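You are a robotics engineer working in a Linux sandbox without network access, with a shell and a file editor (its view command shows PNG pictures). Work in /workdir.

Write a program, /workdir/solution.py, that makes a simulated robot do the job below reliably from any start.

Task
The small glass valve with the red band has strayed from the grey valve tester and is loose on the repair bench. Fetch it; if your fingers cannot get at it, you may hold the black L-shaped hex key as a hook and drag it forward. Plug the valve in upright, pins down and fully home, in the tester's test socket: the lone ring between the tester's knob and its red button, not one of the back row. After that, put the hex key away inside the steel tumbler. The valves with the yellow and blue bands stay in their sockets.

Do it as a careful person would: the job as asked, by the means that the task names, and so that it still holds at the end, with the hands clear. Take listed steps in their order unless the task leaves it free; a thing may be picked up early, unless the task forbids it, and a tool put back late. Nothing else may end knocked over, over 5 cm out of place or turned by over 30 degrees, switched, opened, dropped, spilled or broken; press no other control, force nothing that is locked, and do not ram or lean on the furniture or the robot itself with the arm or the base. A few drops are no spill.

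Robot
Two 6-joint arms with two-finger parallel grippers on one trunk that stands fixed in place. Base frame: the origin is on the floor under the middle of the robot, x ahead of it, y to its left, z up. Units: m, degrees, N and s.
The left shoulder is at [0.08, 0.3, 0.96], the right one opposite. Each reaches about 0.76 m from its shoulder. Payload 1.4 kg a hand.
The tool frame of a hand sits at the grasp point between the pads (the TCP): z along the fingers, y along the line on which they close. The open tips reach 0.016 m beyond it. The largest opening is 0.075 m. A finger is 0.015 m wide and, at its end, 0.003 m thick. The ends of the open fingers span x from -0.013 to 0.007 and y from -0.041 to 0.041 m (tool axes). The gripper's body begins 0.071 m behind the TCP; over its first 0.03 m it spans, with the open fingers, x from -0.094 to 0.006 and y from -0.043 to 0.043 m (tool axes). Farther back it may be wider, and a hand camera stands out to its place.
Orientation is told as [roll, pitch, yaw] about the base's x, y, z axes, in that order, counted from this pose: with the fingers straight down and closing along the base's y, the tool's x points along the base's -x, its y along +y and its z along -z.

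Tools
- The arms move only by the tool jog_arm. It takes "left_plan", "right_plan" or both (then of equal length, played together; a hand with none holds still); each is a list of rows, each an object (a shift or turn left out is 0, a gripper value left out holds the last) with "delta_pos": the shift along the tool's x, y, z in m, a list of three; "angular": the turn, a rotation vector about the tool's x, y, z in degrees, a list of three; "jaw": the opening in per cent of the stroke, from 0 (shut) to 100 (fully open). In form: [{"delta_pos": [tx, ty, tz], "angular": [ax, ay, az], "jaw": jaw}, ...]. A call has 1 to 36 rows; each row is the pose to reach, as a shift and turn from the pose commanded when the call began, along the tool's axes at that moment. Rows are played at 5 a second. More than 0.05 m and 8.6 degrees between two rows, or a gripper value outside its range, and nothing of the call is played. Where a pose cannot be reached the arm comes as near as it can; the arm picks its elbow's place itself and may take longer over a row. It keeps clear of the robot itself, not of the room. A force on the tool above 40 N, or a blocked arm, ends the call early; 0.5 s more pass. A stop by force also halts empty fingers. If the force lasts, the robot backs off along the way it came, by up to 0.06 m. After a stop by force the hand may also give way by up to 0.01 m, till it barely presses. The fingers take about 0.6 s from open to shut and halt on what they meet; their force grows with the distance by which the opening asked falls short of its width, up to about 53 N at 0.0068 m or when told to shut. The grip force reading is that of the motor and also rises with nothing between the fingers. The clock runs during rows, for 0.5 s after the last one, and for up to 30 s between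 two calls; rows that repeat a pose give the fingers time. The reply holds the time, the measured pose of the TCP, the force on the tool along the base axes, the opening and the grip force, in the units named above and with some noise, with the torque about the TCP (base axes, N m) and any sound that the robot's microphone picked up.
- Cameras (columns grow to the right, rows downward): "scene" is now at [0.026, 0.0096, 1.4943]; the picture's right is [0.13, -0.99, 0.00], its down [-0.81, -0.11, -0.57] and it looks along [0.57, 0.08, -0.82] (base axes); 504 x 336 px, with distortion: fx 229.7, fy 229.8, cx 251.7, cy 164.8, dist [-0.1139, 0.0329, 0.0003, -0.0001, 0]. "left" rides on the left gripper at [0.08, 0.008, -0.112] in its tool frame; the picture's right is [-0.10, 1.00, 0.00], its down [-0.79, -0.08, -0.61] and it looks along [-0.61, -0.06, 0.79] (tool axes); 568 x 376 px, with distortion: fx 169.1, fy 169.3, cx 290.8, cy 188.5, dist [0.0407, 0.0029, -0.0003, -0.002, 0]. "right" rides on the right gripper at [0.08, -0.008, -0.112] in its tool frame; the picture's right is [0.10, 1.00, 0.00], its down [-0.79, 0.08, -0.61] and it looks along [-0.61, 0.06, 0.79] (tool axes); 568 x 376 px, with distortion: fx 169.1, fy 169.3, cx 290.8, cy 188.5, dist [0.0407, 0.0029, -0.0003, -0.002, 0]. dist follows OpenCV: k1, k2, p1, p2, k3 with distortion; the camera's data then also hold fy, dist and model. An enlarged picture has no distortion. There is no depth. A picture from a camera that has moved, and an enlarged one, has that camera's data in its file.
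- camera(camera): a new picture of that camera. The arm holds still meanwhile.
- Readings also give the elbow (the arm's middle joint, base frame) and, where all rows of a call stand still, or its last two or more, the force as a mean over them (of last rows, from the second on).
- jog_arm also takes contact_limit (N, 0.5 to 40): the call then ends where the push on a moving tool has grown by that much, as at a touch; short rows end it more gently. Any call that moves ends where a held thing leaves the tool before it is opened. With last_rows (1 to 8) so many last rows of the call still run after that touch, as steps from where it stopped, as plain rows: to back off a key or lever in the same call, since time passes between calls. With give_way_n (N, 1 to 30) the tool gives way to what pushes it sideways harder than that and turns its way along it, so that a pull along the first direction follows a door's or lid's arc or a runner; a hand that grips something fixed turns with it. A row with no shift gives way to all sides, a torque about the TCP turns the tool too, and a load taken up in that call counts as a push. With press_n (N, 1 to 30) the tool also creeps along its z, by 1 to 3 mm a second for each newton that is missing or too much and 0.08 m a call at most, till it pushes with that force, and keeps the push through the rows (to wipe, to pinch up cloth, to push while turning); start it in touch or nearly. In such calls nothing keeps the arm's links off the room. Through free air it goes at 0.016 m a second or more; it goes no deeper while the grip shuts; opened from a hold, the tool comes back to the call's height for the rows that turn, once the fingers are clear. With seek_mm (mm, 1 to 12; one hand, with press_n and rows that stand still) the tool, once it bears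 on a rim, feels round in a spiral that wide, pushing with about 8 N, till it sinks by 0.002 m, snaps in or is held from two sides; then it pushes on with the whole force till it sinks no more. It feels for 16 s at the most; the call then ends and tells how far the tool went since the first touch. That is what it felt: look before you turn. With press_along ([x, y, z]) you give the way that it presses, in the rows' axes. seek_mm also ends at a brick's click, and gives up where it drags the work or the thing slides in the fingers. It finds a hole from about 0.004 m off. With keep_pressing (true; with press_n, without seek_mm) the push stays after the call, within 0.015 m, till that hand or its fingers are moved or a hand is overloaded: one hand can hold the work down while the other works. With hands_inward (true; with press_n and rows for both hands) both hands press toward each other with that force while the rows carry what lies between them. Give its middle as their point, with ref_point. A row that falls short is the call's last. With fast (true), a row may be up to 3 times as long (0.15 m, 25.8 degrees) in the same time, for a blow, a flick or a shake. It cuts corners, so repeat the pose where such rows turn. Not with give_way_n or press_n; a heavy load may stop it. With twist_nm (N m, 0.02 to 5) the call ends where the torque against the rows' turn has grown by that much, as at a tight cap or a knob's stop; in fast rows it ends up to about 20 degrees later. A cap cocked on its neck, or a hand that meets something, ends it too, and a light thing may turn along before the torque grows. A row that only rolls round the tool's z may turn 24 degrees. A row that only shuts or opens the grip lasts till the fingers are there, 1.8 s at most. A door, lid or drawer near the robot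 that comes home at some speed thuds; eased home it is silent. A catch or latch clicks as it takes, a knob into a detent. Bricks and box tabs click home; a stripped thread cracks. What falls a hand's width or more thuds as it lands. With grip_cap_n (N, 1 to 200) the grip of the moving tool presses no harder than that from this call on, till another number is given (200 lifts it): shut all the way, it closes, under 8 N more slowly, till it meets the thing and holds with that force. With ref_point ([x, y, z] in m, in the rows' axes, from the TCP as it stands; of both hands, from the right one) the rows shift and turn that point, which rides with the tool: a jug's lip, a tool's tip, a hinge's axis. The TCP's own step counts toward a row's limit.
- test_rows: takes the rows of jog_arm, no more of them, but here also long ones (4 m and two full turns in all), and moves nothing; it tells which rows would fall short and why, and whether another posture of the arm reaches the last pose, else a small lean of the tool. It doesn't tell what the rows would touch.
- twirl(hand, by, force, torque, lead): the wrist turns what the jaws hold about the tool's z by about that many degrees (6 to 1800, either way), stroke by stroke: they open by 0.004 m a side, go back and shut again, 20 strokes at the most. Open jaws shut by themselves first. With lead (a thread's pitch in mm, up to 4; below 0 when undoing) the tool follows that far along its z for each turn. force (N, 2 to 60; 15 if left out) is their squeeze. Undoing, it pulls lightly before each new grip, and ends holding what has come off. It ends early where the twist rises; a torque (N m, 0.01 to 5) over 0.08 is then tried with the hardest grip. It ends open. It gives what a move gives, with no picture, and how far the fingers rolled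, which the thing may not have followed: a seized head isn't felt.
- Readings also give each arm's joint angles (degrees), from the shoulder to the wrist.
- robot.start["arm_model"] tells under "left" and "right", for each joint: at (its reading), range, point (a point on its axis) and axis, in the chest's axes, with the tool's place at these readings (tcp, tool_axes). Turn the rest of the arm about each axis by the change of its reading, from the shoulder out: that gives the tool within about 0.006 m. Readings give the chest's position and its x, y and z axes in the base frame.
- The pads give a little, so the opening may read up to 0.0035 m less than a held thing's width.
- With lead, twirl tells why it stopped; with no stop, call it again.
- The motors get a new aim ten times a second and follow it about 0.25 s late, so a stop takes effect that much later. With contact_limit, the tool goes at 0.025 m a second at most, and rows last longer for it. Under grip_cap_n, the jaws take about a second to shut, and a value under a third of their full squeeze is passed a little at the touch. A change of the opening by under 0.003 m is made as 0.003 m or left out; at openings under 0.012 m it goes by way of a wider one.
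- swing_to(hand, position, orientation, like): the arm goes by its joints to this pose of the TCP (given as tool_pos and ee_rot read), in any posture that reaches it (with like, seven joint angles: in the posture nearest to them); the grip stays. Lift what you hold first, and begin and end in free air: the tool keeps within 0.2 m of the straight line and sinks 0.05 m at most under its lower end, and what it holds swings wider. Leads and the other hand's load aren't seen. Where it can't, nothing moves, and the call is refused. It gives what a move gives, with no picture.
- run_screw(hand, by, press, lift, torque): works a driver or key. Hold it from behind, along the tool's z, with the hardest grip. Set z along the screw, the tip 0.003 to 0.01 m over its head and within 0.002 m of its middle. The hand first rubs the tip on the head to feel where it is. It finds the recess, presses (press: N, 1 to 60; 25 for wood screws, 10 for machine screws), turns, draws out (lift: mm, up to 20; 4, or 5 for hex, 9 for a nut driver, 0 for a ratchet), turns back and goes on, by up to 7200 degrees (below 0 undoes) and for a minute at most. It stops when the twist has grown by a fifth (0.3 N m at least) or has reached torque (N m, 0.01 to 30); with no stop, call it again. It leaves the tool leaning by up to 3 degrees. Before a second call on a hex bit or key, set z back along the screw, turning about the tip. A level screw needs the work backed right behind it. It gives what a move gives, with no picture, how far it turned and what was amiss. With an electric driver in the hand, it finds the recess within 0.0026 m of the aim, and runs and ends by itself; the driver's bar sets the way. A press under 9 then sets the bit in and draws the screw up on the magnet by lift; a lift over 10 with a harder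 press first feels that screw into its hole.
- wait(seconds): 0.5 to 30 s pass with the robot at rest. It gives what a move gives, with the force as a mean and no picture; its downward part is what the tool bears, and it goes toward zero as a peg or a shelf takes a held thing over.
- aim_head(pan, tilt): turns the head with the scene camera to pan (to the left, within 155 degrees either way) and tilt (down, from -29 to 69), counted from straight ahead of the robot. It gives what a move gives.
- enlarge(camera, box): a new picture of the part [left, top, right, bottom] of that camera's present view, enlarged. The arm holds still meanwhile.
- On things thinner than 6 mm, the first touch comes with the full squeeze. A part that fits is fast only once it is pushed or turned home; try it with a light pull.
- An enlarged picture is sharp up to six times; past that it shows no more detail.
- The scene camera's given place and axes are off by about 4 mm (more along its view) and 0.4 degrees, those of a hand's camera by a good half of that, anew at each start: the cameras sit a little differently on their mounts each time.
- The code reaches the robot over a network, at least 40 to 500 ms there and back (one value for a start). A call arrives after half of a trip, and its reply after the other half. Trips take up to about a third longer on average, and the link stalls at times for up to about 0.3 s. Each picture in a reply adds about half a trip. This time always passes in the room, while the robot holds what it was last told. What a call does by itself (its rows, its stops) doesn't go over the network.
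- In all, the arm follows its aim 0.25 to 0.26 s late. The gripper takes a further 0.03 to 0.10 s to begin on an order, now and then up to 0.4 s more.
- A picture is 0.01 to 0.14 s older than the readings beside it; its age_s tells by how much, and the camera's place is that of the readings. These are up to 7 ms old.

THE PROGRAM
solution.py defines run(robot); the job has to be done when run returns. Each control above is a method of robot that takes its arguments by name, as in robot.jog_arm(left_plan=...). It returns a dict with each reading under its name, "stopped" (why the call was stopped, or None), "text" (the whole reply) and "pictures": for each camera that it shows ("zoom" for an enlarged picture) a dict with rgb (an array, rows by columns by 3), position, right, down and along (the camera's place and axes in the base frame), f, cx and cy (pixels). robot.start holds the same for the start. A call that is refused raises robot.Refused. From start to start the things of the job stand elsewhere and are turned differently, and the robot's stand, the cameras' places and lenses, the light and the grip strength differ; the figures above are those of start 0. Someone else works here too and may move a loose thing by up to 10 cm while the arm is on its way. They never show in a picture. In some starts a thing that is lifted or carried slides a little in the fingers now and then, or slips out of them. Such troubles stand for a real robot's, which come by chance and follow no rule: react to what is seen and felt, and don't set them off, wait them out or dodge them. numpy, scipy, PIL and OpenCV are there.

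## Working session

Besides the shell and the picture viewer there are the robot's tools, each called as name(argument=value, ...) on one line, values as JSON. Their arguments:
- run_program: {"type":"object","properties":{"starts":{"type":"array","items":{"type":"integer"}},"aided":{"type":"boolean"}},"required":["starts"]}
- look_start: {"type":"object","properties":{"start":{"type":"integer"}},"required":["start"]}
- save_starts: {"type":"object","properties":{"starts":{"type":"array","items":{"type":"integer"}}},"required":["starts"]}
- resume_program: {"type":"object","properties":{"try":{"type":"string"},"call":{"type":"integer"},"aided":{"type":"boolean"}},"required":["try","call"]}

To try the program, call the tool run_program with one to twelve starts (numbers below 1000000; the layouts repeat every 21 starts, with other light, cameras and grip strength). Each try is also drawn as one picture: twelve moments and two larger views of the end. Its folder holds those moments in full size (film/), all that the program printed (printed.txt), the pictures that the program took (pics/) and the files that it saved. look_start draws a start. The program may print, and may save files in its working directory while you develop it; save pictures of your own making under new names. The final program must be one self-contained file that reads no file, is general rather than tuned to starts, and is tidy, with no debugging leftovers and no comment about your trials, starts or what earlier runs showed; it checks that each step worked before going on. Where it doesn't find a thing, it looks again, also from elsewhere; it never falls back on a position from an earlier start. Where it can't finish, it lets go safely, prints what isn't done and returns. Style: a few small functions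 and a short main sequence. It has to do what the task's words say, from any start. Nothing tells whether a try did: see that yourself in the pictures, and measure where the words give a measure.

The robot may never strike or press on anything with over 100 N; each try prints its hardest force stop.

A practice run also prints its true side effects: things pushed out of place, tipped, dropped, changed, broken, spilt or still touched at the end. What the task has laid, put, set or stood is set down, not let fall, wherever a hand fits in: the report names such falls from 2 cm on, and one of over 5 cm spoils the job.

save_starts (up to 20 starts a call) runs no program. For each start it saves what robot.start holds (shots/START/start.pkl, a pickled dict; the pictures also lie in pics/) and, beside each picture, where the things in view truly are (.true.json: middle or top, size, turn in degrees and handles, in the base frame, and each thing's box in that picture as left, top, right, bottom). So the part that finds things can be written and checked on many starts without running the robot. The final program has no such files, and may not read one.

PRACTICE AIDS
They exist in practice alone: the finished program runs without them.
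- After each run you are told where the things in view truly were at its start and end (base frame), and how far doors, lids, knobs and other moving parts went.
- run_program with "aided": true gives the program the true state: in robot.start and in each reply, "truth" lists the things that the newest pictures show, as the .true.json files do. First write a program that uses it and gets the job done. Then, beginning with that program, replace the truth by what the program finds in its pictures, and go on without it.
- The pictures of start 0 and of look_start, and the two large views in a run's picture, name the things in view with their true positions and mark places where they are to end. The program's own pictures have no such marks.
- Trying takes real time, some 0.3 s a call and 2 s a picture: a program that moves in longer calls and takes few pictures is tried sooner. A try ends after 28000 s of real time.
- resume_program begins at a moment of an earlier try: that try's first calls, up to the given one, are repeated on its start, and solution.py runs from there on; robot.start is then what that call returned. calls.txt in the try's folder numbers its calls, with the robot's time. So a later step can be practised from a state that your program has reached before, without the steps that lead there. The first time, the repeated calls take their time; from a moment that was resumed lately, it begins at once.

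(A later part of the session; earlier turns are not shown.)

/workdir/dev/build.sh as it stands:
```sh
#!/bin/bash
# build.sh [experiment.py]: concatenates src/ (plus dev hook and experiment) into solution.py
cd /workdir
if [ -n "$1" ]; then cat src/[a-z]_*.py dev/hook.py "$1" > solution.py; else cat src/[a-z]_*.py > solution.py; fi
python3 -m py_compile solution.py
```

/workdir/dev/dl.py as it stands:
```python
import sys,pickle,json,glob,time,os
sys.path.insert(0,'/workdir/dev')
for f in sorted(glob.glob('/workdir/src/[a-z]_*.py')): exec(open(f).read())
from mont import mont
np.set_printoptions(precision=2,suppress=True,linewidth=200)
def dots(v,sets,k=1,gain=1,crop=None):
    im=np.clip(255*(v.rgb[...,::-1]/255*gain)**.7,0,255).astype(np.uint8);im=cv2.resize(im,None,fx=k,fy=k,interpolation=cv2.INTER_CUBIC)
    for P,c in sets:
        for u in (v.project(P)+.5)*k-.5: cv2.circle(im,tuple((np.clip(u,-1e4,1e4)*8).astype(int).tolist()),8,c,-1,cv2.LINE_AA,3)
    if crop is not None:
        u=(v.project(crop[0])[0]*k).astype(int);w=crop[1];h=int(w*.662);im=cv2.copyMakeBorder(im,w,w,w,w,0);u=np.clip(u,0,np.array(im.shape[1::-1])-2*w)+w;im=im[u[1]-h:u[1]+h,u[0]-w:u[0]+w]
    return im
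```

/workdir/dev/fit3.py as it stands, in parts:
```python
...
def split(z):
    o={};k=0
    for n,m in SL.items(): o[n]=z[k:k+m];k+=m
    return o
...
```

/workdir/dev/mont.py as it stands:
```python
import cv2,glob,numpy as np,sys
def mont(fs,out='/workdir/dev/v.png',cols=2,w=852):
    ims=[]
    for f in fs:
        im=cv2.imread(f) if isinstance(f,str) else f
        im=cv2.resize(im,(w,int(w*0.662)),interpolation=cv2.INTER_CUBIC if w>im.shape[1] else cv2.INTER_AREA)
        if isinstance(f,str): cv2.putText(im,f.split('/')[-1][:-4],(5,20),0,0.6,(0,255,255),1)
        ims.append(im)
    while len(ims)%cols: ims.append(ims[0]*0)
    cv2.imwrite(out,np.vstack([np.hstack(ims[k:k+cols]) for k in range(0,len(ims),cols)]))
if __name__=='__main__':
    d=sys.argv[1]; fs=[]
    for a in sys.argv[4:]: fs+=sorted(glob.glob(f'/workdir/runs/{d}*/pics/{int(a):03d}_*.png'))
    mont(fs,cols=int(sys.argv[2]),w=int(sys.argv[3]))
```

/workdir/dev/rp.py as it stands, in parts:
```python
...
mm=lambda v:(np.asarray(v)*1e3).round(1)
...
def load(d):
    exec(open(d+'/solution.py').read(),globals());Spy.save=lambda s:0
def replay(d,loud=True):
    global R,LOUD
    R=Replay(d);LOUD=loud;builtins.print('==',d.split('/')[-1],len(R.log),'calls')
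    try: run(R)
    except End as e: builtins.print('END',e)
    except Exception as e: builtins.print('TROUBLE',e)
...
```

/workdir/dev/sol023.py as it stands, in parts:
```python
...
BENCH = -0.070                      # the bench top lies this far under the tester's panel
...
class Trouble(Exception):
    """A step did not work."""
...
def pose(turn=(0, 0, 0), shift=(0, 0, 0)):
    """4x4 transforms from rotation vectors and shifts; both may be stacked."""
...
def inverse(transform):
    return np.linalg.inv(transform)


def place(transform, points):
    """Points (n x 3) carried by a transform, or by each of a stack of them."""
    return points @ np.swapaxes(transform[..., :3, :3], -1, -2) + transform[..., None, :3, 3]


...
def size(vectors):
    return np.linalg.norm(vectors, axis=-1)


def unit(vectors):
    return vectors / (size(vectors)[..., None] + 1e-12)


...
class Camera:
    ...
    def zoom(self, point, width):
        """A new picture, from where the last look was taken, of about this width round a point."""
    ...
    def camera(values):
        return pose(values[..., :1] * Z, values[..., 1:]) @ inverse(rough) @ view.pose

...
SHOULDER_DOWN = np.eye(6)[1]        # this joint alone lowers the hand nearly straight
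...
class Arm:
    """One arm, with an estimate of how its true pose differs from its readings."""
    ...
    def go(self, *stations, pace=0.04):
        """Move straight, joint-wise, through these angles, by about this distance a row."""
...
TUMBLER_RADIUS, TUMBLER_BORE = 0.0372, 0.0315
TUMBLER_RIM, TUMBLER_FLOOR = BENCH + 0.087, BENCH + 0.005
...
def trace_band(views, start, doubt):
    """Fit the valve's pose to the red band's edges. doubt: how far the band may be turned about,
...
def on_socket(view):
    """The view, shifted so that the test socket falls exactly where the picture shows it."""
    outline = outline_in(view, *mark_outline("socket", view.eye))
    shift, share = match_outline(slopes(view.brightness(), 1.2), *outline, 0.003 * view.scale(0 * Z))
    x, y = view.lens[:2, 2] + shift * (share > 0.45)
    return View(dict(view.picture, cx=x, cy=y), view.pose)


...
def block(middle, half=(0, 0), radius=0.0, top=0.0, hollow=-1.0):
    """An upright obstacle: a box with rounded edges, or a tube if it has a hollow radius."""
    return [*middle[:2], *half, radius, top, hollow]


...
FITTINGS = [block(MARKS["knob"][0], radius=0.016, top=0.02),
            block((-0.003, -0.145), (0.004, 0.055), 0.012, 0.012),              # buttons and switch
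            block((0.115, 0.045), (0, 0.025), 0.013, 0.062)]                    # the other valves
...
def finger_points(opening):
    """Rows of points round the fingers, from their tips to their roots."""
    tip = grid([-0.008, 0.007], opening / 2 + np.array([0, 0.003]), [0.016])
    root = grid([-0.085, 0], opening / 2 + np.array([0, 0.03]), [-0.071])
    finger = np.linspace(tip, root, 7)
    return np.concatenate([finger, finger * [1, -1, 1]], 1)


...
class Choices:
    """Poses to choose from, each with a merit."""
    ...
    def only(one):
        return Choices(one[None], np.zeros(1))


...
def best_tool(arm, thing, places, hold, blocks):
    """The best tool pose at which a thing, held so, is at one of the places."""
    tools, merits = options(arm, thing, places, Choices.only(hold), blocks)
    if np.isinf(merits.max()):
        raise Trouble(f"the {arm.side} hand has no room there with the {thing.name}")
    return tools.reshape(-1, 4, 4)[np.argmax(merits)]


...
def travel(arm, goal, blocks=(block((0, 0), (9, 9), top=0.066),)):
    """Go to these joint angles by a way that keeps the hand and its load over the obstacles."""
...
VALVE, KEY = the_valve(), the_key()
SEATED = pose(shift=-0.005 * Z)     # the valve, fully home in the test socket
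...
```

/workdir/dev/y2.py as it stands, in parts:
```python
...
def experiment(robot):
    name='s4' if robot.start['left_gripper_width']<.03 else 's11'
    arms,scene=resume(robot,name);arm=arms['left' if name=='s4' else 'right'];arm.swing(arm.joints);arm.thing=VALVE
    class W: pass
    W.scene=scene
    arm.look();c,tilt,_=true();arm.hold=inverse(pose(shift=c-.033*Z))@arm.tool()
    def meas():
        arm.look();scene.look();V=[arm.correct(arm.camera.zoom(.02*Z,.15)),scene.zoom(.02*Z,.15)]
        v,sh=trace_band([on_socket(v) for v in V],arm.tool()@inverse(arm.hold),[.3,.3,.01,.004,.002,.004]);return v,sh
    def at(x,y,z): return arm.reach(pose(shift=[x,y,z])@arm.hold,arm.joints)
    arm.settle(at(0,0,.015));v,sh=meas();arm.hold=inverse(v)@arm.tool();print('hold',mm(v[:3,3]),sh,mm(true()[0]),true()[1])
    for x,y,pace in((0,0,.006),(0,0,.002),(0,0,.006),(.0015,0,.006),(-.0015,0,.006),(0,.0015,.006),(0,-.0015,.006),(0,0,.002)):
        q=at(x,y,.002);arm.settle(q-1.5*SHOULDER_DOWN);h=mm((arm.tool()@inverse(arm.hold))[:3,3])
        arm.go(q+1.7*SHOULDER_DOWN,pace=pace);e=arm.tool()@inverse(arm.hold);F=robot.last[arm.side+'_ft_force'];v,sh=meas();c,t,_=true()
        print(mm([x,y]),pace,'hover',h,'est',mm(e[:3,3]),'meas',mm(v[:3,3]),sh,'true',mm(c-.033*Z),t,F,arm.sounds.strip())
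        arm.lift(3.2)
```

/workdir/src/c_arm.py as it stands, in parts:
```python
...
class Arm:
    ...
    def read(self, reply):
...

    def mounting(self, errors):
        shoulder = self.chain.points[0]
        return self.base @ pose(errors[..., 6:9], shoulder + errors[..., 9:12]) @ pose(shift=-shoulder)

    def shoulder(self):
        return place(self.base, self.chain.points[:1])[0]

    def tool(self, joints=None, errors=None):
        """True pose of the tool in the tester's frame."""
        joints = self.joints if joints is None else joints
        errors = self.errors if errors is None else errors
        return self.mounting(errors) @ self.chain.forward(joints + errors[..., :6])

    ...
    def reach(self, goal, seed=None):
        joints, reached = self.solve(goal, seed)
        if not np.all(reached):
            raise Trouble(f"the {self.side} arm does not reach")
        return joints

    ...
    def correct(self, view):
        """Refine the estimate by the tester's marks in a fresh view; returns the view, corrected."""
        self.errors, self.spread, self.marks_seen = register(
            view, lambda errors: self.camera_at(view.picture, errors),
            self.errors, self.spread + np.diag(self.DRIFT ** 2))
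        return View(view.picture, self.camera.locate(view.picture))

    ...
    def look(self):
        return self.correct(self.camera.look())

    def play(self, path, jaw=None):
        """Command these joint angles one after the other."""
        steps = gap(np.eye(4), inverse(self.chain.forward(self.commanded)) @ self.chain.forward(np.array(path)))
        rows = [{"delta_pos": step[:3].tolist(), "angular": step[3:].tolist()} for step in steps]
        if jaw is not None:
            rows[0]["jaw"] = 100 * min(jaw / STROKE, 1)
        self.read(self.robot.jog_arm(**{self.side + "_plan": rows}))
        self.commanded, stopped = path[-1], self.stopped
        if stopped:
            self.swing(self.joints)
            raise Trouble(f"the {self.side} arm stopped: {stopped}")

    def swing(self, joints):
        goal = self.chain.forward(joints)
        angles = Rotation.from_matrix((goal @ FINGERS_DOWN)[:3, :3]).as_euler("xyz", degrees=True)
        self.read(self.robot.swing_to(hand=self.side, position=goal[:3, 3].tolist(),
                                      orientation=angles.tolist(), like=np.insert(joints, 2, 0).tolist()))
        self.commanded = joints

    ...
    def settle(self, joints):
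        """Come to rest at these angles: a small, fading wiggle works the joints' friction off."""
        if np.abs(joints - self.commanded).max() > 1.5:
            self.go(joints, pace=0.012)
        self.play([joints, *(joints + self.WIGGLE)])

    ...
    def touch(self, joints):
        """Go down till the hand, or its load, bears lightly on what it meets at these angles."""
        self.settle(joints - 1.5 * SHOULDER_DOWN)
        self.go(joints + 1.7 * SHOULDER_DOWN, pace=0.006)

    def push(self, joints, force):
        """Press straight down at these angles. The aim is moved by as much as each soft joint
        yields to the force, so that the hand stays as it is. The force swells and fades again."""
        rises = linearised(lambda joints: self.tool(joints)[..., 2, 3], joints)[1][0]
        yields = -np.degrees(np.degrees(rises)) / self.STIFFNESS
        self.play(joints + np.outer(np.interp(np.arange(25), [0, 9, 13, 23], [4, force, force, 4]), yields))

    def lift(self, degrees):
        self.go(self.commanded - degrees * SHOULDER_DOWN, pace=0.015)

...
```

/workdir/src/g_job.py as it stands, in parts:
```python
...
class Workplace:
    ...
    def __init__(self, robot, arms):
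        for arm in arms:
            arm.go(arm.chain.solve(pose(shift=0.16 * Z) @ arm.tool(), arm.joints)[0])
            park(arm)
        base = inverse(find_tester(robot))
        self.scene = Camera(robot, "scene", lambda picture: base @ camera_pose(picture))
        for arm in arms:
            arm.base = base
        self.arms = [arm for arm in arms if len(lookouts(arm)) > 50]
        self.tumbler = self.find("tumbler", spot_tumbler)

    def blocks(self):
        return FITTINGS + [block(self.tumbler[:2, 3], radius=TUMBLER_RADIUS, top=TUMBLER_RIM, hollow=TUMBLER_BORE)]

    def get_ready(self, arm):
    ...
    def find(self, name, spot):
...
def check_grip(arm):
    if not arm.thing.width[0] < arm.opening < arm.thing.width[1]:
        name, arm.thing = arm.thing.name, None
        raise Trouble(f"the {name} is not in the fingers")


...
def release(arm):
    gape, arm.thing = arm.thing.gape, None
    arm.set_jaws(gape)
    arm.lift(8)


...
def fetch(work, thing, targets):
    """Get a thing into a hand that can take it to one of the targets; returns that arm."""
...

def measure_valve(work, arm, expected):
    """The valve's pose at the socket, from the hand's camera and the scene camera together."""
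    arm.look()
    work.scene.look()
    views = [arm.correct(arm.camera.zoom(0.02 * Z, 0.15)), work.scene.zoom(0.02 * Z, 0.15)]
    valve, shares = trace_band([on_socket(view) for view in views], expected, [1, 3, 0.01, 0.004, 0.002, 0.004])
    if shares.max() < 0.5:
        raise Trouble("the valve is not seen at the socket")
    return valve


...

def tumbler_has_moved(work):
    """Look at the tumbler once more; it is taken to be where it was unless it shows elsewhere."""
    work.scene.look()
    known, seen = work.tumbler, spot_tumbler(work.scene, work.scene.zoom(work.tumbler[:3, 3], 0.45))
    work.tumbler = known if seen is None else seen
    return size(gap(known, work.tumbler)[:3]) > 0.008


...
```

```bash
cd /workdir && python3 - <<'E'
import re
p='src/c_arm.py';s=open(p).read()
s=s.replace('''    def play(self, path, jaw=None):
        """Command these joint angles one after the other."""''','''    def play(self, path, jaw=None, may_block=False):
        """Command these joint angles one after the other."""''')
s=s.replace('''            self.swing(self.joints)
            raise Trouble(f"the {self.side} arm stopped: {stopped}")
''','''            self.swing(self.joints)
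            if not (may_block and "blocked" in stopped):
                raise Trouble(f"the {self.side} arm stopped: {stopped}")
''')
s=s.replace('''        self.play(joints + np.outer(np.interp(np.arange(25), [0, 9, 13, 23], [4, force, force, 4]), yields))
''','''        forces = np.interp(np.arange(25), [0, 9, 13, 23], [4, force, force, 4])
        self.play(joints + np.outer(forces, yields), may_block=True)
''')
s=s.replace('''    def mounting(self, errors):''','''    def held(self):
        """Pose of what it holds."""
        return self.tool() @ inverse(self.hold)

    def mounting(self, errors):''')
open(p,'w').write(s)
p='src/g_job.py';s=open(p).read()
a=s.index('def measure_valve');b=s.index('def tumbler_has_moved')
s=s[:a]+'''def measure_valve(work, arm, expected, doubt):
    """The valve's pose at the socket, from the hand's camera and the scene camera together."""
    arm.look()
    work.scene.look()
    views = [arm.correct(arm.camera.zoom(0.02 * Z, 0.15)), work.scene.zoom(0.02 * Z, 0.15)]
    valve, shares = trace_band([on_socket(view) for view in views], expected, doubt)
    if shares.max() < 0.5:
        raise Trouble("the valve is not seen at the socket")
    return valve


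def line_up(work, arm):
    """Hold the valve upright just over the socket; returns the tool's pose for it to be home."""
    for _ in range(4):
        home = best_tool(arm, VALVE, Choices.only(SEATED), arm.hold, work.blocks())
        arm.settle(arm.reach(pose(shift=0.02 * Z) @ home))
        check_grip(arm)
        upright, expected = home @ inverse(arm.hold), arm.held()
        valve = measure_valve(work, arm, expected, [1, 3, 0.01, 0.004, 0.002, 0.004])
        arm.hold = inverse(valve) @ arm.tool()
        if size(place(valve, VALVE.body) - place(expected, VALVE.body)).max() < 0.0025:
            break
    return upright @ arm.hold


def push_home(arm, home):
    """Set the valve on the socket and push ever harder, till it has snapped in and a bit more."""
    def sunk():
        return arm.held()[2, 3] < -0.002

    arm.sounds = ""
    outward = unit((home[:3, 3] - arm.shoulder()) * [1, 1, 0])      # a sinking hand drifts inward
    arm.touch(arm.reach(pose(shift=0.007 * Z + 0.001 * outward) @ home))
    if sunk():                      # no resistance, so the pins have yet to find their holes
        arm.settle(arm.reach(pose(shift=0.002 * Z) @ home))
    for force in (12, 18, 24, 28):
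        snapped = "snap" in arm.sounds
        arm.push(arm.reach(home), force)
        if snapped or (force > 20 and sunk()):
            break
    arm.swing(arm.joints)
    return "snap" in arm.sounds


def plug_valve(work):
    arm = fetch(work, VALVE, Choices.only(SEATED))
    over = best_tool(arm, VALVE, Choices.only(pose(shift=0.025 * Z)), arm.hold, work.blocks())
    travel(arm, arm.reach(over), work.blocks())
    for _ in range(6):
        home = line_up(work, arm)
        if push_home(arm, home):
            break
        arm.lift(3)
    else:
        raise Trouble("the valve does not snap into the socket")
    seated = home @ inverse(arm.hold)
    release(arm)
    valve = measure_valve(work, arm, seated, [2, 2, 0.01, 0.0005, 0.0005, 0.004])
    if valve[2, 3] > SEATED[2, 3] + 0.003:
        raise Trouble("the valve does not sit fully home")
    work.fittings.append(block((0, 0), radius=0.013, top=0.062))


'''+s[b:]
s=s.replace('''        self.tumbler = self.find("tumbler", spot_tumbler)

    def blocks(self):
        return FITTINGS + [block(self.tumbler[:2, 3], radius=TUMBLER_RADIUS, top=TUMBLER_RIM, hollow=TUMBLER_BORE)]
''','''        self.fittings = list(FITTINGS)
        self.tumbler = self.find("tumbler", spot_tumbler)

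    def blocks(self):
        tumbler = block(self.tumbler[:2, 3], radius=TUMBLER_RADIUS, top=TUMBLER_RIM, hollow=TUMBLER_BORE)
        return [*self.fittings, tumbler]
''')
open(p,'w').write(s)
E
cat dev/rp.py; dev/build.sh dev/x0.py
```

```text
# replay a logged run with the current src, printing diagnostics: rp.py RUNGLOB [-q]
exec(open('/workdir/dev/dl.py').read())
import builtins
QUIET=()
class End(BaseException): pass
class Replay:
    class Refused(Exception): pass
    def __init__(s,d):
        s.start,s.log,_=pickle.load(open(d+'/log.pkl','rb'));s.i=0;s.truth={};s.dir=d
        al=[t for r in [s.start]+[l[2] for l in s.log] for t in r.get('truth') or []]
        g=lambda n:next((np.array(t['centre']) for t in al if t['name']==n),None)
        so,kn=g('valve tester test socket'),g('heater voltage knob')
        v0=next(t for t in al if t['name']=='banded valve' and t['centre'][2]<.86);s.S=pose(v0['yaw']*Z,v0['centre'])@pose(shift=[-.074,-.26,.037]) if so is None or kn is None else pose(np.round((bearing(kn-so)-90)/5)*5*Z,[so[0],so[1],.89])
        s.eat(s.start)
    def eat(s,r):
        for t in r.get('truth') or []:
            c=place(inverse(s.S),np.array([t['centre']]))[0]
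            n={'banded valve':'valve','hex key':'key','steel tumbler':'tumbler'}.get(t['name'])
            if n is None or(n=='valve' and abs(c[0]-.115)<.002 and abs(c[2]-.028)<.002 and min(abs(c[1]-.07),abs(c[1]-.02))<.002):continue
            s.truth[n]=(c,t,s.i)
    def tr(s,n):
        if n not in s.truth: return '?'
        c,t,i=s.truth[n];return f"{(c*1e3).round().astype(int)} yaw{t['yaw']:.0f} tilt{t['tilt']}"+('' if i==s.i else f'@{i}')
    def __getattr__(s,n):
        def f(**k):
            if s.i>=len(s.log): raise End('log over')
            m,kk,r=s.log[s.i]
            if m!=n: raise End(f'diverged at {s.i+1}: {n} vs {m}')
            s.i+=1;old=dict(s.truth);s.eat(r);s.last=r
            for q in old:
                if size(old[q][0]-s.truth[q][0])>.004 and q+'MOVE' not in QUIET: say('  moved',q,s.tr(q))
            if r.get('stopped') or r.get('heard'): say('!',(r.get('stopped') or '')[:50],r.get('heard'))
            return r
        return f
def say(*a):
    if LOUD: builtins.print(R.i,*a)
def wrap(name,after,obj=None):
    f=getattr(obj,name) if obj else globals()[name]
    def g(*a,**k):
        r=f(*a,**k);after(r,*a,**k);return r
    if obj: setattr(obj,name,g)
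    else: globals()[name]=g
    return g
mm=lambda v:(np.asarray(v)*1e3).round(1)
mid=lambda th,at:place(at,{'valve':np.array([[0,0,.033]]),'key':np.array([[0,.0155,.045]])}[th])[0]
def instrument():
    wrap('calibrate',lambda r,a:say('cal',a.side,r,a.errors[:9].round(1),mm(a.errors[9:12]).round()))
    wrap('likeliest_key',lambda r,v:say('key %.2f'%r[1],mm(mid('key',r[0])).round(),R.tr('key')) if r[1]>.6 and v.lens[0,0]>300 else 0)
    wrap('likeliest_tumbler',lambda r,v:say('tum %.2f'%r[1],mm(r[0][:2,3]).round(),R.tr('tumbler')) if r[1]>.45 else 0)
    wrap('likeliest_body',lambda r,v:say('body %.2f'%r[1],mm(mid('valve',r[0])),R.tr('valve')) if r[1]>.5 else 0)
    wrap('fit_valve',lambda r,v,sp,l:say('band %.2f'%r[1],mm(mid('valve',r[0])),r[0][:3,2].round(1),R.tr('valve') if r[1]>.5 else ''))
    for T in(VALVE,KEY): wrap('confirm',lambda r,a,at,T=T:say('confirm',T.name,None if r is None else mm(mid(T.name,r))),T)
    wrap('plan',lambda r,arms,th,*a:say('plan',th.name,r[0].side,'hold',int(np.argmin(size((th.holds.poses-r[1]).reshape(-1,16)))),None if r[2] is None else mm(r[2][:2,3])))
    wrap('check_grip',lambda r,a:say('grip %.1f'%(a.opening*1e3),mm(mid(a.thing.name,a.tool()@inverse(a.hold)))))
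    wrap('measure_valve',lambda v,w,a,e:say('measured',mm(mid('valve',v)),np.degrees(v[:2,2]).round(1),'exp',mm(mid('valve',e)),R.tr('valve')))
    wrap('push',lambda r,a,q,f:say('push',f,mm((a.tool()@inverse(a.hold))[:3,3])),Arm)
    wrap('touch',lambda r,a,q:say('touch',mm(gap(a.tool(q),a.tool())[:3]),'tips',mm(place(a.tool(),finger_points(a.opening)[0])[:,2].min()-BENCH)),Arm)
def load(d):
    exec(open(d+'/solution.py').read(),globals());Spy.save=lambda s:0
def replay(d,loud=True):
    global R,LOUD
    R=Replay(d);LOUD=loud;builtins.print('==',d.split('/')[-1],len(R.log),'calls')
    try: run(R)
    except End as e: builtins.print('END',e)
    except Exception as e: builtins.print('TROUBLE',e)
if __name__=='__main__':
    for d in sorted(glob.glob(f'/workdir/runs/{sys.argv[1]}')):
        load(d);instrument();replay(d)
```

run_program(starts=[0,3,5,6,7,9], aided=true)

```text
start 0: the program ran to its end; ended at 190 s after 102 calls; force stops 0; side effects: none; picture: runs/026_start0/film.png
truly, at the start (base frame, m): banded valve middle [0.7, 0.32, 0.853], turned 0.0 degrees; valve tester test socket middle [0.626, 0.06, 0.892], turned -90.0 degrees; hex key middle [0.509, 0.281, 0.822], turned 118.0 degrees; steel tumbler middle [0.524, -0.029, 0.864], turned 42.0 degrees; pickup winder crank middle [0.548, -0.37, 0.895], turned to 0.0 degrees (shut 0.0, open 360.0); heater voltage knob middle [0.626, 0.155, 0.899], turned to 0.0 degrees (shut 0.0, open 120.0); valve tester power switch middle [0.626, -0.14, 0.896], turned to -7.0 degrees (shut -7.0, open 7.0); shorts test button middle [0.621, -0.085, 0.894], slid to -0.0 (shut 0.0, open 0.003); pickup bobbin middle [0.716, -0.34, 0.895], turned to 0.0 degrees (shut 0.0, open 360.0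); crimping lever middle [0.599, -0.55, 1.007], turned to -50.0 degrees (shut -50.0, open 3.0); emission test button middle [0.621, -0.03, 0.894], slid to -0.0 (shut 0.0, open 0.003); small parts drawer middle [0.636, 0.5, 0.716], slid to 0.0 (shut 0.0, open 0.3); banded valve middle [0.741, 0.13, 0.918], turned -90.0 degrees; solder reel middle [0.766, 0.42, 0.834], turned 0.0 degrees; waxing sponge middle [0.536, -0.67, 0.836]; banded valve middle [0.741, 0.08, 0.918], turned -90.0 degrees
truly, at the end (base frame, m): banded valve middle [0.626, 0.06, 0.918], turned -24.0 degrees; hex key middle [0.538, -0.023, 0.869], turned -40.0 degrees; steel tumbler middle [0.524, -0.029, 0.864], turned 43.0 degrees; crimping lever middle [0.599, -0.55, 1.007], turned to -50.0 degrees (shut -50.0, open 3.0); pickup winder crank middle [0.548, -0.37, 0.895], turned to 0.0 degrees (shut 0.0, open 360.0); waxing sponge middle [0.536, -0.67, 0.836]; turns counter reset button middle [0.608, -0.34, 0.944], slid to -0.0 (shut 0.0, open 0.003)
truly, parts that move: pickup winder crank turns from 0 (shut) to 360 (open) degrees: 0 at the start, 0 to 0 on the way, 0 at the end; heater voltage knob turns from 0 (shut) to 120 (open) degrees: 0 at the start, 0 to 0 on the way, 0 at the end; valve tester power switch turns from -7 (shut) to 7 (open) degrees: -7 at the start, -7 to -7 on the way, -7 at the end; shorts test button slides from 0 (shut) to 3 (open) mm: -0 at the start, -0 to -0 on the way, -0 at the end; pickup bobbin turns from 0 (shut) to 360 (open) degrees: 0 at the start, 0 to 0 on the way, 0 at the end; crimping lever turns from -50 (shut) to 3 (open) degrees: -50 at the start, -50 to -50 on the way, -50 at the end; emission test button slides from 0 (shut) to 3 (open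) mm: -0 at the start, -0 to -0 on the way, -0 at the end; small parts drawer slides from 0 (shut) to 300 (open) mm: 0 at the start, 0 to 0 on the way, 0 at the end

start 3: the program ran to its end; ended at 184 s after 102 calls; force stops 0; side effects: none; picture: runs/026_start3/film.png
truly, at the start (base frame, m): banded valve middle [0.7, 0.27, 0.853], turned 0.0 degrees; valve tester test socket middle [0.626, 0.01, 0.892], turned -90.0 degrees; hex key middle [0.549, 0.212, 0.822], turned -151.0 degrees; steel tumbler middle [0.524, -0.13, 0.864], turned -87.0 degrees; pickup winder crank middle [0.548, -0.42, 0.895], turned to 0.0 degrees (shut 0.0, open 360.0); turns counter reset button middle [0.608, -0.39, 0.944], slid to -0.0 (shut 0.0, open 0.003); shorts test button middle [0.621, -0.135, 0.894], slid to -0.0 (shut 0.0, open 0.003); heater voltage knob middle [0.626, 0.105, 0.899], turned to 0.0 degrees (shut 0.0, open 120.0); emission test button middle [0.621, -0.08, 0.894], slid to -0.0 (shut 0.0, open 0.003); small parts drawer middle [0.636, 0.45, 0.716], slid to 0.0 (shut 0.0, open 0.3); solder reel middle [0.766, 0.37, 0.834], turned 0.0 degrees; crimping lever middle [0.599, -0.6, 1.007], turned to -50.0 degrees (shut -50.0, open 3.0); string drawer middle [0.636, -0.05, 0.716], slid to 0.0 (shut 0.0, open 0.3); soldering iron middle [0.781, 0.48, 0.863], turned -90.0 degrees; soldering iron stand middle [0.756, 0.48, 0.846], turned -90.0 degrees; banded valve middle [0.741, 0.08, 0.918], turned -90.0 degrees
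truly, at the end (base frame, m): banded valve middle [0.626, 0.01, 0.918], turned -24.0 degrees; hex key middle [0.537, -0.135, 0.871], turned -127.0 degrees; steel tumbler middle [0.524, -0.13, 0.864], turned -87.0 degrees; crimping lever middle [0.599, -0.6, 1.007], turned to -50.0 degrees (shut -50.0, open 3.0); pickup winder crank middle [0.548, -0.42, 0.895], turned to 0.0 degrees (shut 0.0, open 360.0); waxing sponge middle [0.536, -0.72, 0.836]; turns counter reset button middle [0.608, -0.39, 0.944], slid to -0.0 (shut 0.0, open 0.003)
truly, parts that move: pickup winder crank turns from 0 (shut) to 360 (open) degrees: 0 at the start, 0 to 0 on the way, 0 at the end; turns counter reset button slides from 0 (shut) to 3 (open) mm: -0 at the start, -0 to -0 on the way, -0 at the end; shorts test button slides from 0 (shut) to 3 (open) mm: -0 at the start, -0 to -0 on the way, -0 at the end; heater voltage knob turns from 0 (shut) to 120 (open) degrees: 0 at the start, 0 to 0 on the way, 0 at the end; emission test button slides from 0 (shut) to 3 (open) mm: -0 at the start, -0 to -0 on the way, -0 at the end; small parts drawer slides from 0 (shut) to 300 (open) mm: 0 at the start, 0 to 0 on the way, 0 at the end; crimping lever turns from -50 (shut) to 3 (open) degrees: -50 at the start, -50 to -50 on the way, -50 at the end; string drawer slides from 0 (shut) to 300 (open) mm: 0 at the start, 0 to 0 on the way, 0 at the end

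start 5: the program ran to its end; ended at 191 s after 103 calls; force stops 0; side effects: none; picture: runs/026_start5/film.png
truly, at the start (base frame, m): banded valve middle [0.7, 0.32, 0.853], turned 0.0 degrees; valve tester test socket middle [0.626, 0.06, 0.892], turned -90.0 degrees; hex key middle [0.536, 0.267, 0.822], turned -42.0 degrees; steel tumbler middle [0.509, -0.014, 0.864], turned 176.0 degrees; pickup winder crank middle [0.548, -0.37, 0.895], turned to 0.0 degrees (shut 0.0, open 360.0); turns counter reset button middle [0.608, -0.34, 0.944], slid to -0.0 (shut 0.0, open 0.003); heater voltage knob middle [0.626, 0.155, 0.899], turned to 0.0 degrees (shut 0.0, open 120.0); valve tester power switch middle [0.626, -0.14, 0.896], turned to -7.0 degrees (shut -7.0, open 7.0); shorts test button middle [0.621, -0.085, 0.894], slid to -0.0 (shut 0.0, open 0.003); crimping lever middle [0.599, -0.55, 1.007], turned to -50.0 degrees (shut -50.0, open 3.0); emission test button middle [0.621, -0.03, 0.894], slid to -0.0 (shut 0.0, open 0.003); small parts drawer middle [0.636, 0.5, 0.716], slid to 0.0 (shut 0.0, open 0.3); banded valve middle [0.741, 0.13, 0.918], turned -90.0 degrees; waxing sponge middle [0.536, -0.67, 0.836]; banded valve middle [0.741, 0.08, 0.918], turned -90.0 degrees; soldering iron middle [0.781, 0.53, 0.863], turned -90.0 degrees
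truly, at the end (base frame, m): banded valve middle [0.626, 0.06, 0.918], turned -24.0 degrees; hex key middle [0.516, -0.008, 0.873], turned -102.0 degrees; steel tumbler middle [0.509, -0.014, 0.864], turned 176.0 degrees; crimping lever middle [0.599, -0.55, 1.007], turned to -50.0 degrees (shut -50.0, open 3.0); pickup winder crank middle [0.548, -0.37, 0.895], turned to 0.0 degrees (shut 0.0, open 360.0); turns counter reset button middle [0.608, -0.34, 0.944], slid to -0.0 (shut 0.0, open 0.003); waxing sponge middle [0.536, -0.67, 0.836]
truly, parts that move: pickup winder crank turns from 0 (shut) to 360 (open) degrees: 0 at the start, 0 to 0 on the way, 0 at the end; turns counter reset button slides from 0 (shut) to 3 (open) mm: -0 at the start, -0 to -0 on the way, -0 at the end; heater voltage knob turns from 0 (shut) to 120 (open) degrees: 0 at the start, 0 to 0 on the way, 0 at the end; valve tester power switch turns from -7 (shut) to 7 (open) degrees: -7 at the start, -7 to -7 on the way, -7 at the end; shorts test button slides from 0 (shut) to 3 (open) mm: -0 at the start, -0 to -0 on the way, -0 at the end; crimping lever turns from -50 (shut) to 3 (open) degrees: -50 at the start, -50 to -50 on the way, -50 at the end; emission test button slides from 0 (shut) to 3 (open) mm: -0 at the start, -0 to -0 on the way, -0 at the end; small parts drawer slides from 0 (shut) to 300 (open) mm: 0 at the start, 0 to 0 on the way, 0 at the end

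start 6: the program ran to its end; ended at 259 s after 136 calls; force stops 0; side effects: none; picture: runs/026_start6/film.png
truly, at the start (base frame, m): banded valve middle [0.304, 0.757, 0.853], turned 45.0 degrees; valve tester test socket middle [0.436, 0.52, 0.892], turned -45.0 degrees; hex key middle [0.176, 0.658, 0.822], turned -25.0 degrees; steel tumbler middle [0.45, 0.346, 0.864], turned -103.0 degrees; small parts drawer middle [0.132, 0.839, 0.716], slid to 0.0 (shut 0.0, open 0.3); heater voltage knob middle [0.368, 0.588, 0.899], turned to 0.0 degrees (shut 0.0, open 120.0); solder reel middle [0.28, 0.874, 0.834], turned 45.0 degrees; soldering iron middle [0.213, 0.962, 0.863], turned -45.0 degrees; soldering iron stand middle [0.195, 0.945, 0.846], turned -45.0 degrees; iron cord middle [0.032, 0.982, 0.826]; banded valve middle [0.467, 0.651, 0.918], turned -45.0 degrees; extractor power switch middle [0.441, 0.858, 0.861], turned to -7.0 degrees (shut -7.0, open 7.0); banded valve middle [0.503, 0.616, 0.918], turned -45.0 degrees; emission test button middle [0.496, 0.453, 0.894], slid to -0.0 (shut 0.0, open 0.003)
truly, at the end (base frame, m): banded valve middle [0.436, 0.52, 0.918], turned 6.0 degrees; hex key middle [0.457, 0.345, 0.867], turned 172.0 degrees; steel tumbler middle [0.45, 0.346, 0.864], turned -103.0 degrees
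truly, parts that move: small parts drawer slides from 0 (shut) to 300 (open) mm: 0 at the start, 0 to 0 on the way, 0 at the end; heater voltage knob turns from 0 (shut) to 120 (open) degrees: 0 at the start, 0 to 0 on the way, 0 at the end; extractor power switch turns from -7 (shut) to 7 (open) degrees: -7 at the start, -7 to -7 on the way, -7 at the end; emission test button slides from 0 (shut) to 3 (open) mm: -0 at the start, -0 to -0 on the way, -0 at the end; extractor fan turns from 0 (shut) to 360 (open) degrees: -0 at the start, -0 to -0 on the way, -0 at the end; shorts test button slides from 0 (shut) to 3 (open) mm: -0 at the start, -0 to -0 on the way, -0 at the end; valve tester power switch turns from -7 (shut) to 7 (open) degrees: -7 at the start, -7 to -7 on the way, -7 at the end; string drawer slides from 0 (shut) to 300 (open) mm: 0 at the start, 0 to 0 on the way, 0 at the end
Trying again, as the left arm stopped: stopped in row 4 (left hand): the held thing left the tool; the commanded pose is now the measured one.

start 7: the program ran to its end; ended at 216 s after 101 calls; force stops 0; side effects: none; picture: runs/026_start7/film.png
truly, at the start (base frame, m): banded valve middle [0.7, 0.32, 0.853], turned 0.0 degrees; valve tester test socket middle [0.626, 0.06, 0.892], turned -90.0 degrees; hex key middle [0.5, 0.259, 0.822], turned 80.0 degrees; steel tumbler middle [0.511, -0.115, 0.864], turned -75.0 degrees; heater voltage knob middle [0.626, 0.155, 0.899], turned to 0.0 degrees (shut 0.0, open 120.0); valve tester power switch middle [0.626, -0.14, 0.896], turned to -7.0 degrees (shut -7.0, open 7.0); shorts test button middle [0.621, -0.085, 0.894], slid to -0.0 (shut 0.0, open 0.003); pickup bobbin middle [0.716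, -0.34, 0.895], turned to 0.0 degrees (shut 0.0, open 360.0); crimping lever middle [0.599, -0.55, 1.007], turned to -50.0 degrees (shut -50.0, open 3.0); emission test button middle [0.621, -0.03, 0.894], slid to -0.0 (shut 0.0, open 0.003); small parts drawer middle [0.636, 0.5, 0.716], slid to 0.0 (shut 0.0, open 0.3); banded valve middle [0.741, 0.13, 0.918], turned -90.0 degrees; solder reel middle [0.766, 0.42, 0.834], turned 0.0 degrees; waxing sponge middle [0.536, -0.67, 0.836]; banded valve middle [0.741, 0.08, 0.918], turned -90.0 degrees; string drawer middle [0.636, 0.0, 0.716], slid to 0.0 (shut 0.0, open 0.3)
truly, at the end (base frame, m): banded valve middle [0.626, 0.06, 0.918], turned -24.0 degrees; valve tester test socket middle [0.626, 0.06, 0.892], turned -90.0 degrees; hex key middle [0.518, -0.123, 0.869], turned 151.0 degrees; steel tumbler middle [0.51, -0.115, 0.864], turned -75.0 degrees; crimping lever middle [0.599, -0.55, 1.007], turned to -50.0 degrees (shut -50.0, open 3.0); pickup winder crank middle [0.548, -0.37, 0.895], turned to 0.0 degrees (shut 0.0, open 360.0); waxing sponge middle [0.536, -0.67, 0.836]; turns counter reset button middle [0.608, -0.34, 0.944], slid to -0.0 (shut 0.0, open 0.003)
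truly, parts that move: heater voltage knob turns from 0 (shut) to 120 (open) degrees: 0 at the start, 0 to 0 on the way, 0 at the end; valve tester power switch turns from -7 (shut) to 7 (open) degrees: -7 at the start, -7 to -7 on the way, -7 at the end; shorts test button slides from 0 (shut) to 3 (open) mm: -0 at the start, -0 to -0 on the way, -0 at the end; pickup bobbin turns from 0 (shut) to 360 (open) degrees: 0 at the start, 0 to 0 on the way, 0 at the end; crimping lever turns from -50 (shut) to 3 (open) degrees: -50 at the start, -50 to -50 on the way, -50 at the end; emission test button slides from 0 (shut) to 3 (open) mm: -0 at the start, -0 to -0 on the way, -0 at the end; small parts drawer slides from 0 (shut) to 300 (open) mm: 0 at the start, 0 to 0 on the way, 0 at the end; string drawer slides from 0 (shut) to 300 (open) mm: 0 at the start, 0 to 0 on the way, 0 at the end

start 9: the program ran to its end; ended at 181 s after 103 calls; force stops 0; side effects: none; picture: runs/026_start9/film.png
truly, at the start (base frame, m): banded valve middle [0.7, 0.32, 0.853], turned 0.0 degrees; valve tester test socket middle [0.626, 0.06, 0.892], turned -90.0 degrees; hex key middle [0.544, 0.193, 0.822], turned -111.0 degrees; steel tumbler middle [0.531, -0.059, 0.864], turned -133.0 degrees; heater voltage knob middle [0.626, 0.155, 0.899], turned to 0.0 degrees (shut 0.0, open 120.0); valve tester power switch middle [0.626, -0.14, 0.896], turned to -7.0 degrees (shut -7.0, open 7.0); shorts test button middle [0.621, -0.085, 0.894], slid to -0.0 (shut 0.0, open 0.003); crimping lever middle [0.599, -0.55, 1.007], turned to -50.0 degrees (shut -50.0, open 3.0); emission test button middle [0.621, -0.03, 0.894], slid to -0.0 (shut 0.0, open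 0.003); small parts drawer middle [0.636, 0.5, 0.716], slid to 0.0 (shut 0.0, open 0.3); banded valve middle [0.741, 0.13, 0.918], turned -90.0 degrees; solder reel middle [0.766, 0.42, 0.834], turned 0.0 degrees; waxing sponge middle [0.536, -0.67, 0.836]; banded valve middle [0.741, 0.08, 0.918], turned -90.0 degrees; soldering iron middle [0.781, 0.53, 0.863], turned -90.0 degrees; string drawer middle [0.636, 0.0, 0.716], slid to 0.0 (shut 0.0, open 0.3)
truly, at the end (base frame, m): banded valve middle [0.626, 0.06, 0.918], turned -24.0 degrees; valve tester test socket middle [0.626, 0.06, 0.892], turned -90.0 degrees; hex key middle [0.543, -0.045, 0.869], turned -48.0 degrees; steel tumbler middle [0.53, -0.059, 0.864], turned -133.0 degrees; crimping lever middle [0.599, -0.55, 1.007], turned to -50.0 degrees (shut -50.0, open 3.0); pickup winder crank middle [0.548, -0.37, 0.895], turned to 0.0 degrees (shut 0.0, open 360.0); waxing sponge middle [0.536, -0.67, 0.836]; turns counter reset button middle [0.608, -0.34, 0.944], slid to -0.0 (shut 0.0, open 0.003)
truly, parts that move: heater voltage knob turns from 0 (shut) to 120 (open) degrees: 0 at the start, 0 to 0 on the way, 0 at the end; valve tester power switch turns from -7 (shut) to 7 (open) degrees: -7 at the start, -7 to -7 on the way, -7 at the end; shorts test button slides from 0 (shut) to 3 (open) mm: -0 at the start, -0 to -0 on the way, -0 at the end; crimping lever turns from -50 (shut) to 3 (open) degrees: -50 at the start, -50 to -50 on the way, -50 at the end; emission test button slides from 0 (shut) to 3 (open) mm: -0 at the start, -0 to -0 on the way, -0 at the end; small parts drawer slides from 0 (shut) to 300 (open) mm: 0 at the start, 0 to 0 on the way, 0 at the end; string drawer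 slides from 0 (shut) to 300 (open) mm: 0 at the start, 0 to 0 on the way, 0 at the end; pickup winder crank turns from 0 (shut) to 360 (open) degrees: 0 at the start, 0 to 0 on the way, 0 at the end
```

```bash
cd /workdir && sed -i "s/lambda v,w,a,e:say('measured'/lambda v,w,a,e,*_:say('measured'/" dev/rp.py && python3 dev/rp.py '026_start[036]' 2>&1 | grep -v -E "^[0-9]+ (key|tum|body) " | cut -c1-150
```

```text
== 026_start0 102 calls
13 plan valve left hold 12 None
27 cal left None [-0.7 -0.6  1.1  5.5 -1.4 -2.1  1.1 -0.3  0.2] [25. -1.  9.]
31 confirm valve [ 74.9 259.3 -37. ]
37 grip 20.0 [ 74.9 259.2 -37. ]
38   moved valve [ 80 260   6] yaw0 tilt4
38 grip 20.0 [ 80.9 258.9   8.4]
39   moved valve [ 1  2 62] yaw-24 tilt1
40   moved valve [ 0  3 53] yaw-24 tilt0
41   moved valve [-1  3 45] yaw-24 tilt0
41 grip 20.0 [-1.4  0.6 45.1]
45 measured [-0.1  2.6 44.5] [ 0.4 -0.5] exp [-1.4  0.6 45.1] [-1  3 45] yaw-24 tilt0
46 grip 20.0 [-1.   0.4 45.6]
50 measured [-1.   0.7 45.5] [ 0.2 -0.1] exp [-1.   0.4 45.6] [-2  1 46] yaw-24 tilt0
51   moved valve [-1  0 39] yaw-24 tilt0
52   moved valve [ 0  0 50] yaw-24 tilt1
53   moved valve [ 0  0 36] yaw-24 tilt0
53 touch [-0.3  0.3 -0.9] tips 93.8
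54   moved valve [ 0  0 32] yaw-24 tilt0
54 push 12 [-0.2 -1.  -3.3]
55 push 18 [-0.2 -0.2 -3.8]
56   moved valve [ 0  0 28] yaw-24 tilt0
56 !  snap
56 push 24 [-0.3 -0.2 -7.5]
63 measured [ 0.2  0.2 28.1] [-0.4  0.2] exp [-0.  0. 28.] [ 0  0 28] yaw-24 tilt0
67 plan key left hold 46 None
71 confirm key None
80 touch [ 0.1 -0.4 -0.6] tips -0.6
81 grip 4.9 [-120.9  220.4  -67.3]
82   moved key [-110  224  -44] yaw120 tilt3
82 grip 4.9 [-112.7  224.1  -42.7]
83   moved key [-97 -83 110] yaw-114 tilt90
84   moved key [-96 -85 102] yaw-93 tilt89
84 grip 4.9 [-96.  -85.2 103.6]
88   moved key [-98 -83  -4] yaw-43 tilt78
92   moved key [-88 -83 -21] yaw-40 tilt64
== 026_start3 102 calls
13 plan valve left hold 12 None
25 cal left None [-0.3  0.1 -0.2  2.8  0.7  2.3 -0.1  0.6  0. ] [ 5. -9. -6.]
29 confirm valve [ 73.4 259.  -37. ]
35 grip 20.0 [ 73.4 259.1 -37. ]
36   moved valve [ 79 259   4] yaw0 tilt4
36 grip 20.0 [ 78.2 258.8   5.6]
37   moved valve [-2  0 59] yaw-24 tilt0
38   moved valve [-2  0 50] yaw-24 tilt0
39   moved valve [-2  1 39] yaw-24 tilt1
39 grip 20.0 [-1.4  0.9 44. ]
43 measured [-1.6  1.5 39.2] [ 0.6 -0.7] exp [-1.4  0.9 44. ] [-2  1 39] yaw-24 tilt1
44   moved valve [-1  2 45] yaw-24 tilt1
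44 grip 20.0 [-1.1  0.8 44.5]
48 measured [-0.4  1.6 44.7] [ 1.1 -0.6] exp [-1.1  0.8 44.5] [-1  2 45] yaw-24 tilt1
49   moved valve [-1  1 40] yaw-24 tilt1
50   moved valve [-1 -1 47] yaw-24 tilt2
51   moved valve [ 0  0 36] yaw-24 tilt1
51 touch [-0.   0.4 -0.5] tips 99.3
52   moved valve [-1  0 32] yaw-24 tilt1
52 push 12 [ 0.3  0.5 -3. ]
53   moved valve [ 0  0 28] yaw-24 tilt0
53 !  snap
53 push 18 [ 0.2 -0.8 -7.2]
54 push 24 [ 0.3 -0.2 -7.4]
61 measured [-0.1  0.5 28.5] [-0.6  0.6] exp [ 0. -0. 28.] [ 0  0 28] yaw-24 tilt0
65 plan key left hold 94 None
69 confirm key None
78 touch [-1.4  0.4 -2.4] tips -2.5
79   moved key [-81 199 -67] yaw-152 tilt0
79 grip 4.3 [-81.1 202.1 -67.7]
80   moved key [-75 198 -39] yaw-152 tilt3
80 grip 4.3 [-74.6 200.7 -38.4]
81   moved key [ -92 -134  130] yaw-145 tilt90
82   moved key [ -92 -135  118] yaw-130 tilt88
82 grip 4.3 [ -91.6 -136.4  119. ]
86   moved key [ -95 -133   -4] yaw-60 tilt78
90   moved key [ -89 -145  -19] yaw-127 tilt67
== 026_start6 136 calls
13 plan valve left hold 10 None
25 cal left None [-0.2 -0.1 -0.4  1.3 -0.4  0.3 -0.5 -0.2  0. ] [-2. -1. -5.]
29 confirm valve [ 74.5 259.1 -37. ]
34 grip 18.6 [ 74.3 259.7 -37. ]
35   moved valve [ 79 262   0] yaw43 tilt4
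35 grip 18.6 [ 80.2 261.4   1.4]
36   moved valve [ 2  2 62] yaw7 tilt1
37   moved valve [ 1  2 51] yaw7 tilt1
38   moved valve [-1  1 45] yaw6 tilt0
38 grip 18.6 [-1.2  0.7 44.9]
42 measured [-0.5  0.1 44.5] [ 0.  -0.3] exp [-1.2  0.7 44.9] [-1  1 45] yaw6 tilt0
45   moved valve [ 1  1 35] yaw6 tilt0
45 touch [ 0.1 -0.3 -1.1] tips 99.1
46 push 12 [ 0.4  0.2 -2.4]
47   moved valve [ 0  0 28] yaw6 tilt0
47 !  snap
47 push 18 [ 0.2 -0.8 -6.8]
48 push 24 [ 0.6  0.6 -7. ]
55 measured [ 0.6  0.1 27. ] [-1.1  0.7] exp [-0. -0. 28.] [ 0  0 28] yaw6 tilt0
70 plan key left hold 16 None
72   moved key [-81 334 -68] yaw-25 tilt0
75 confirm key None
84 plan key left hold 10 None
89 confirm key [-80.5 337.7 -67.5]
93 touch [0.1 0.4 2.4] tips 2.3
94   moved key [-80 333 -61] yaw-26 tilt22
94 grip 3.6 [-80.6 337.7 -67.5]
95   moved key [-74 343 -68] yaw-25 tilt0
95 ! stopped in row 4 (left hand): the held thing left  None
Trying again, as the left arm stopped: stopped in row 4 (left hand): the held thing left the tool; the commanded pose is now the measured one.
106 plan key left hold 10 None
111 confirm key [-73.6 345.2 -67.5]
115 touch [-0.4  1.1  2.9] tips 2.9
116 grip 4.4 [-74.  345.1 -67.6]
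117   moved key [-67 350 -48] yaw-25 tilt4
117 grip 4.4 [-68.1 350.6 -47. ]
118   moved key [-116 -130  153] yaw18 tilt102
119   moved key [-107 -134   72] yaw90 tilt90
120   moved key [-110 -135   68] yaw107 tilt90
120 grip 4.4 [-109.1 -138.9   69.7]
124   moved key [-116 -130  -12] yaw-177 tilt78
128   moved key [-109 -139  -23] yaw172 tilt64
```

```bash
cd /workdir && cat > dev/t21.py <<'E'
exec(open('/workdir/dev/rp.py').read().split("if __name__")[0])
for d in sorted(glob.glob(f'/workdir/runs/{sys.argv[1]}')):
    load(d)
    old=Arm.touch
    def touch(a,q):
        lag0=a.commanded-a.joints
        a.settle(q-1.5*SHOULDER_DOWN);l1=a.commanded-a.joints;f1=R.last[a.side+'_ft_force']
        a.go(q+1.7*SHOULDER_DOWN,pace=.006);l2=a.commanded-a.joints
        if a.thing is None: builtins.print(R.i,'lag before',lag0[1].round(2),'settled',l1.round(2),'touch',l2.round(2),'tips',mm(place(a.tool(),finger_points(a.opening)[0])[:,2].min()-BENCH),'dF',np.array(R.last[a.side+'_ft_force'])-f1)
    Arm.touch=touch
    replay(d,False)
E
python3 dev/t21.py '026*' | cut -c1-200; cat dev/lv.py; python3 dev/lv.py 026_start0 2 700 68 69 70 71
```

```text
== 026_start0 102 calls
80 lag before 0.64 settled [-0.04 -0.1  -0.12  0.02 -0.03 -0.04] touch [-0.06  1.67 -0.11  0.23  0.   -0.06] tips -0.6 dF [-2.7 -0.7  3.7]
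== 026_start3 102 calls
78 lag before 0.62 settled [-0.06 -0.07 -0.16  0.01 -0.11 -0.07] touch [-0.04  1.4  -0.01 -0.16 -0.15 -0.07] tips -2.5 dF [-6.   0.5  2.5]
== 026_start5 103 calls
82 lag before -0.38 settled [-0.   -0.11  0.05 -0.27 -0.09  0.12] touch [-0.06  1.61  0.11  0.02 -0.09 -0.05] tips -0.2 dF [-3.4  1.1  4.7]
== 026_start6 136 calls
93 lag before 0.1 settled [-0.    0.07 -0.5   0.07 -0.   -0.03] touch [ 0.05  1.6   0.69 -0.82  0.04 -0.11] tips 2.3 dF [-0.3  0.2  4.5]
Trying again, as the left arm stopped: stopped in row 4 (left hand): the held thing left the tool; the commanded pose is now the measured one.
115 lag before -0.71 settled [-0.06 -0.09 -0.2  -0.07 -0.03  0.03] touch [ 0.11  1.86  0.43 -0.55 -0.06  0.04] tips 2.9 dF [-0.7 -1.8  3.7]
== 026_start7 101 calls
77 lag before 0.19 settled [-0.1   0.21  0.03 -0.21 -0.08 -0.25] touch [-0.06  1.5   0.1  -0.25 -0.1  -0.07] tips -0.9 dF [ 0.3 -0.8  2.9]
== 026_start9 103 calls
82 lag before 0.64 settled [ 0.01  0.01 -0.58  0.09  0.04  0.07] touch [-0.1   1.8  -0.5   0.33 -0.03 -0.04] tips -1.4 dF [-5.5  1.9  3.4]
# lv.py RUN cols width calls... : montage of logged pictures (calls may be RUNGLOB:call)
import sys,pickle,glob,cv2,numpy as np
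from mont import mont
L={};ims=[];run=sys.argv[1]
for a in sys.argv[4:]:
    if ':' in a: run,a=a.split(':')
    if run not in L: L[run]=pickle.load(open(glob.glob(f'/workdir/runs/*{run}*/log.pkl')[0],'rb'))[1]
    p=L[run][int(a)-1][2].get('pictures') or {}
    for n,q in p.items():
        im=(255*(q['rgb'][...,::-1]/255)**.7).astype(np.uint8);cv2.putText(im,f'{run}:{a} {n}',(5,18),0,.55,(0,255,255),1);ims.append(im)
mont(ims,cols=int(sys.argv[2]),w=int(sys.argv[3]))
```

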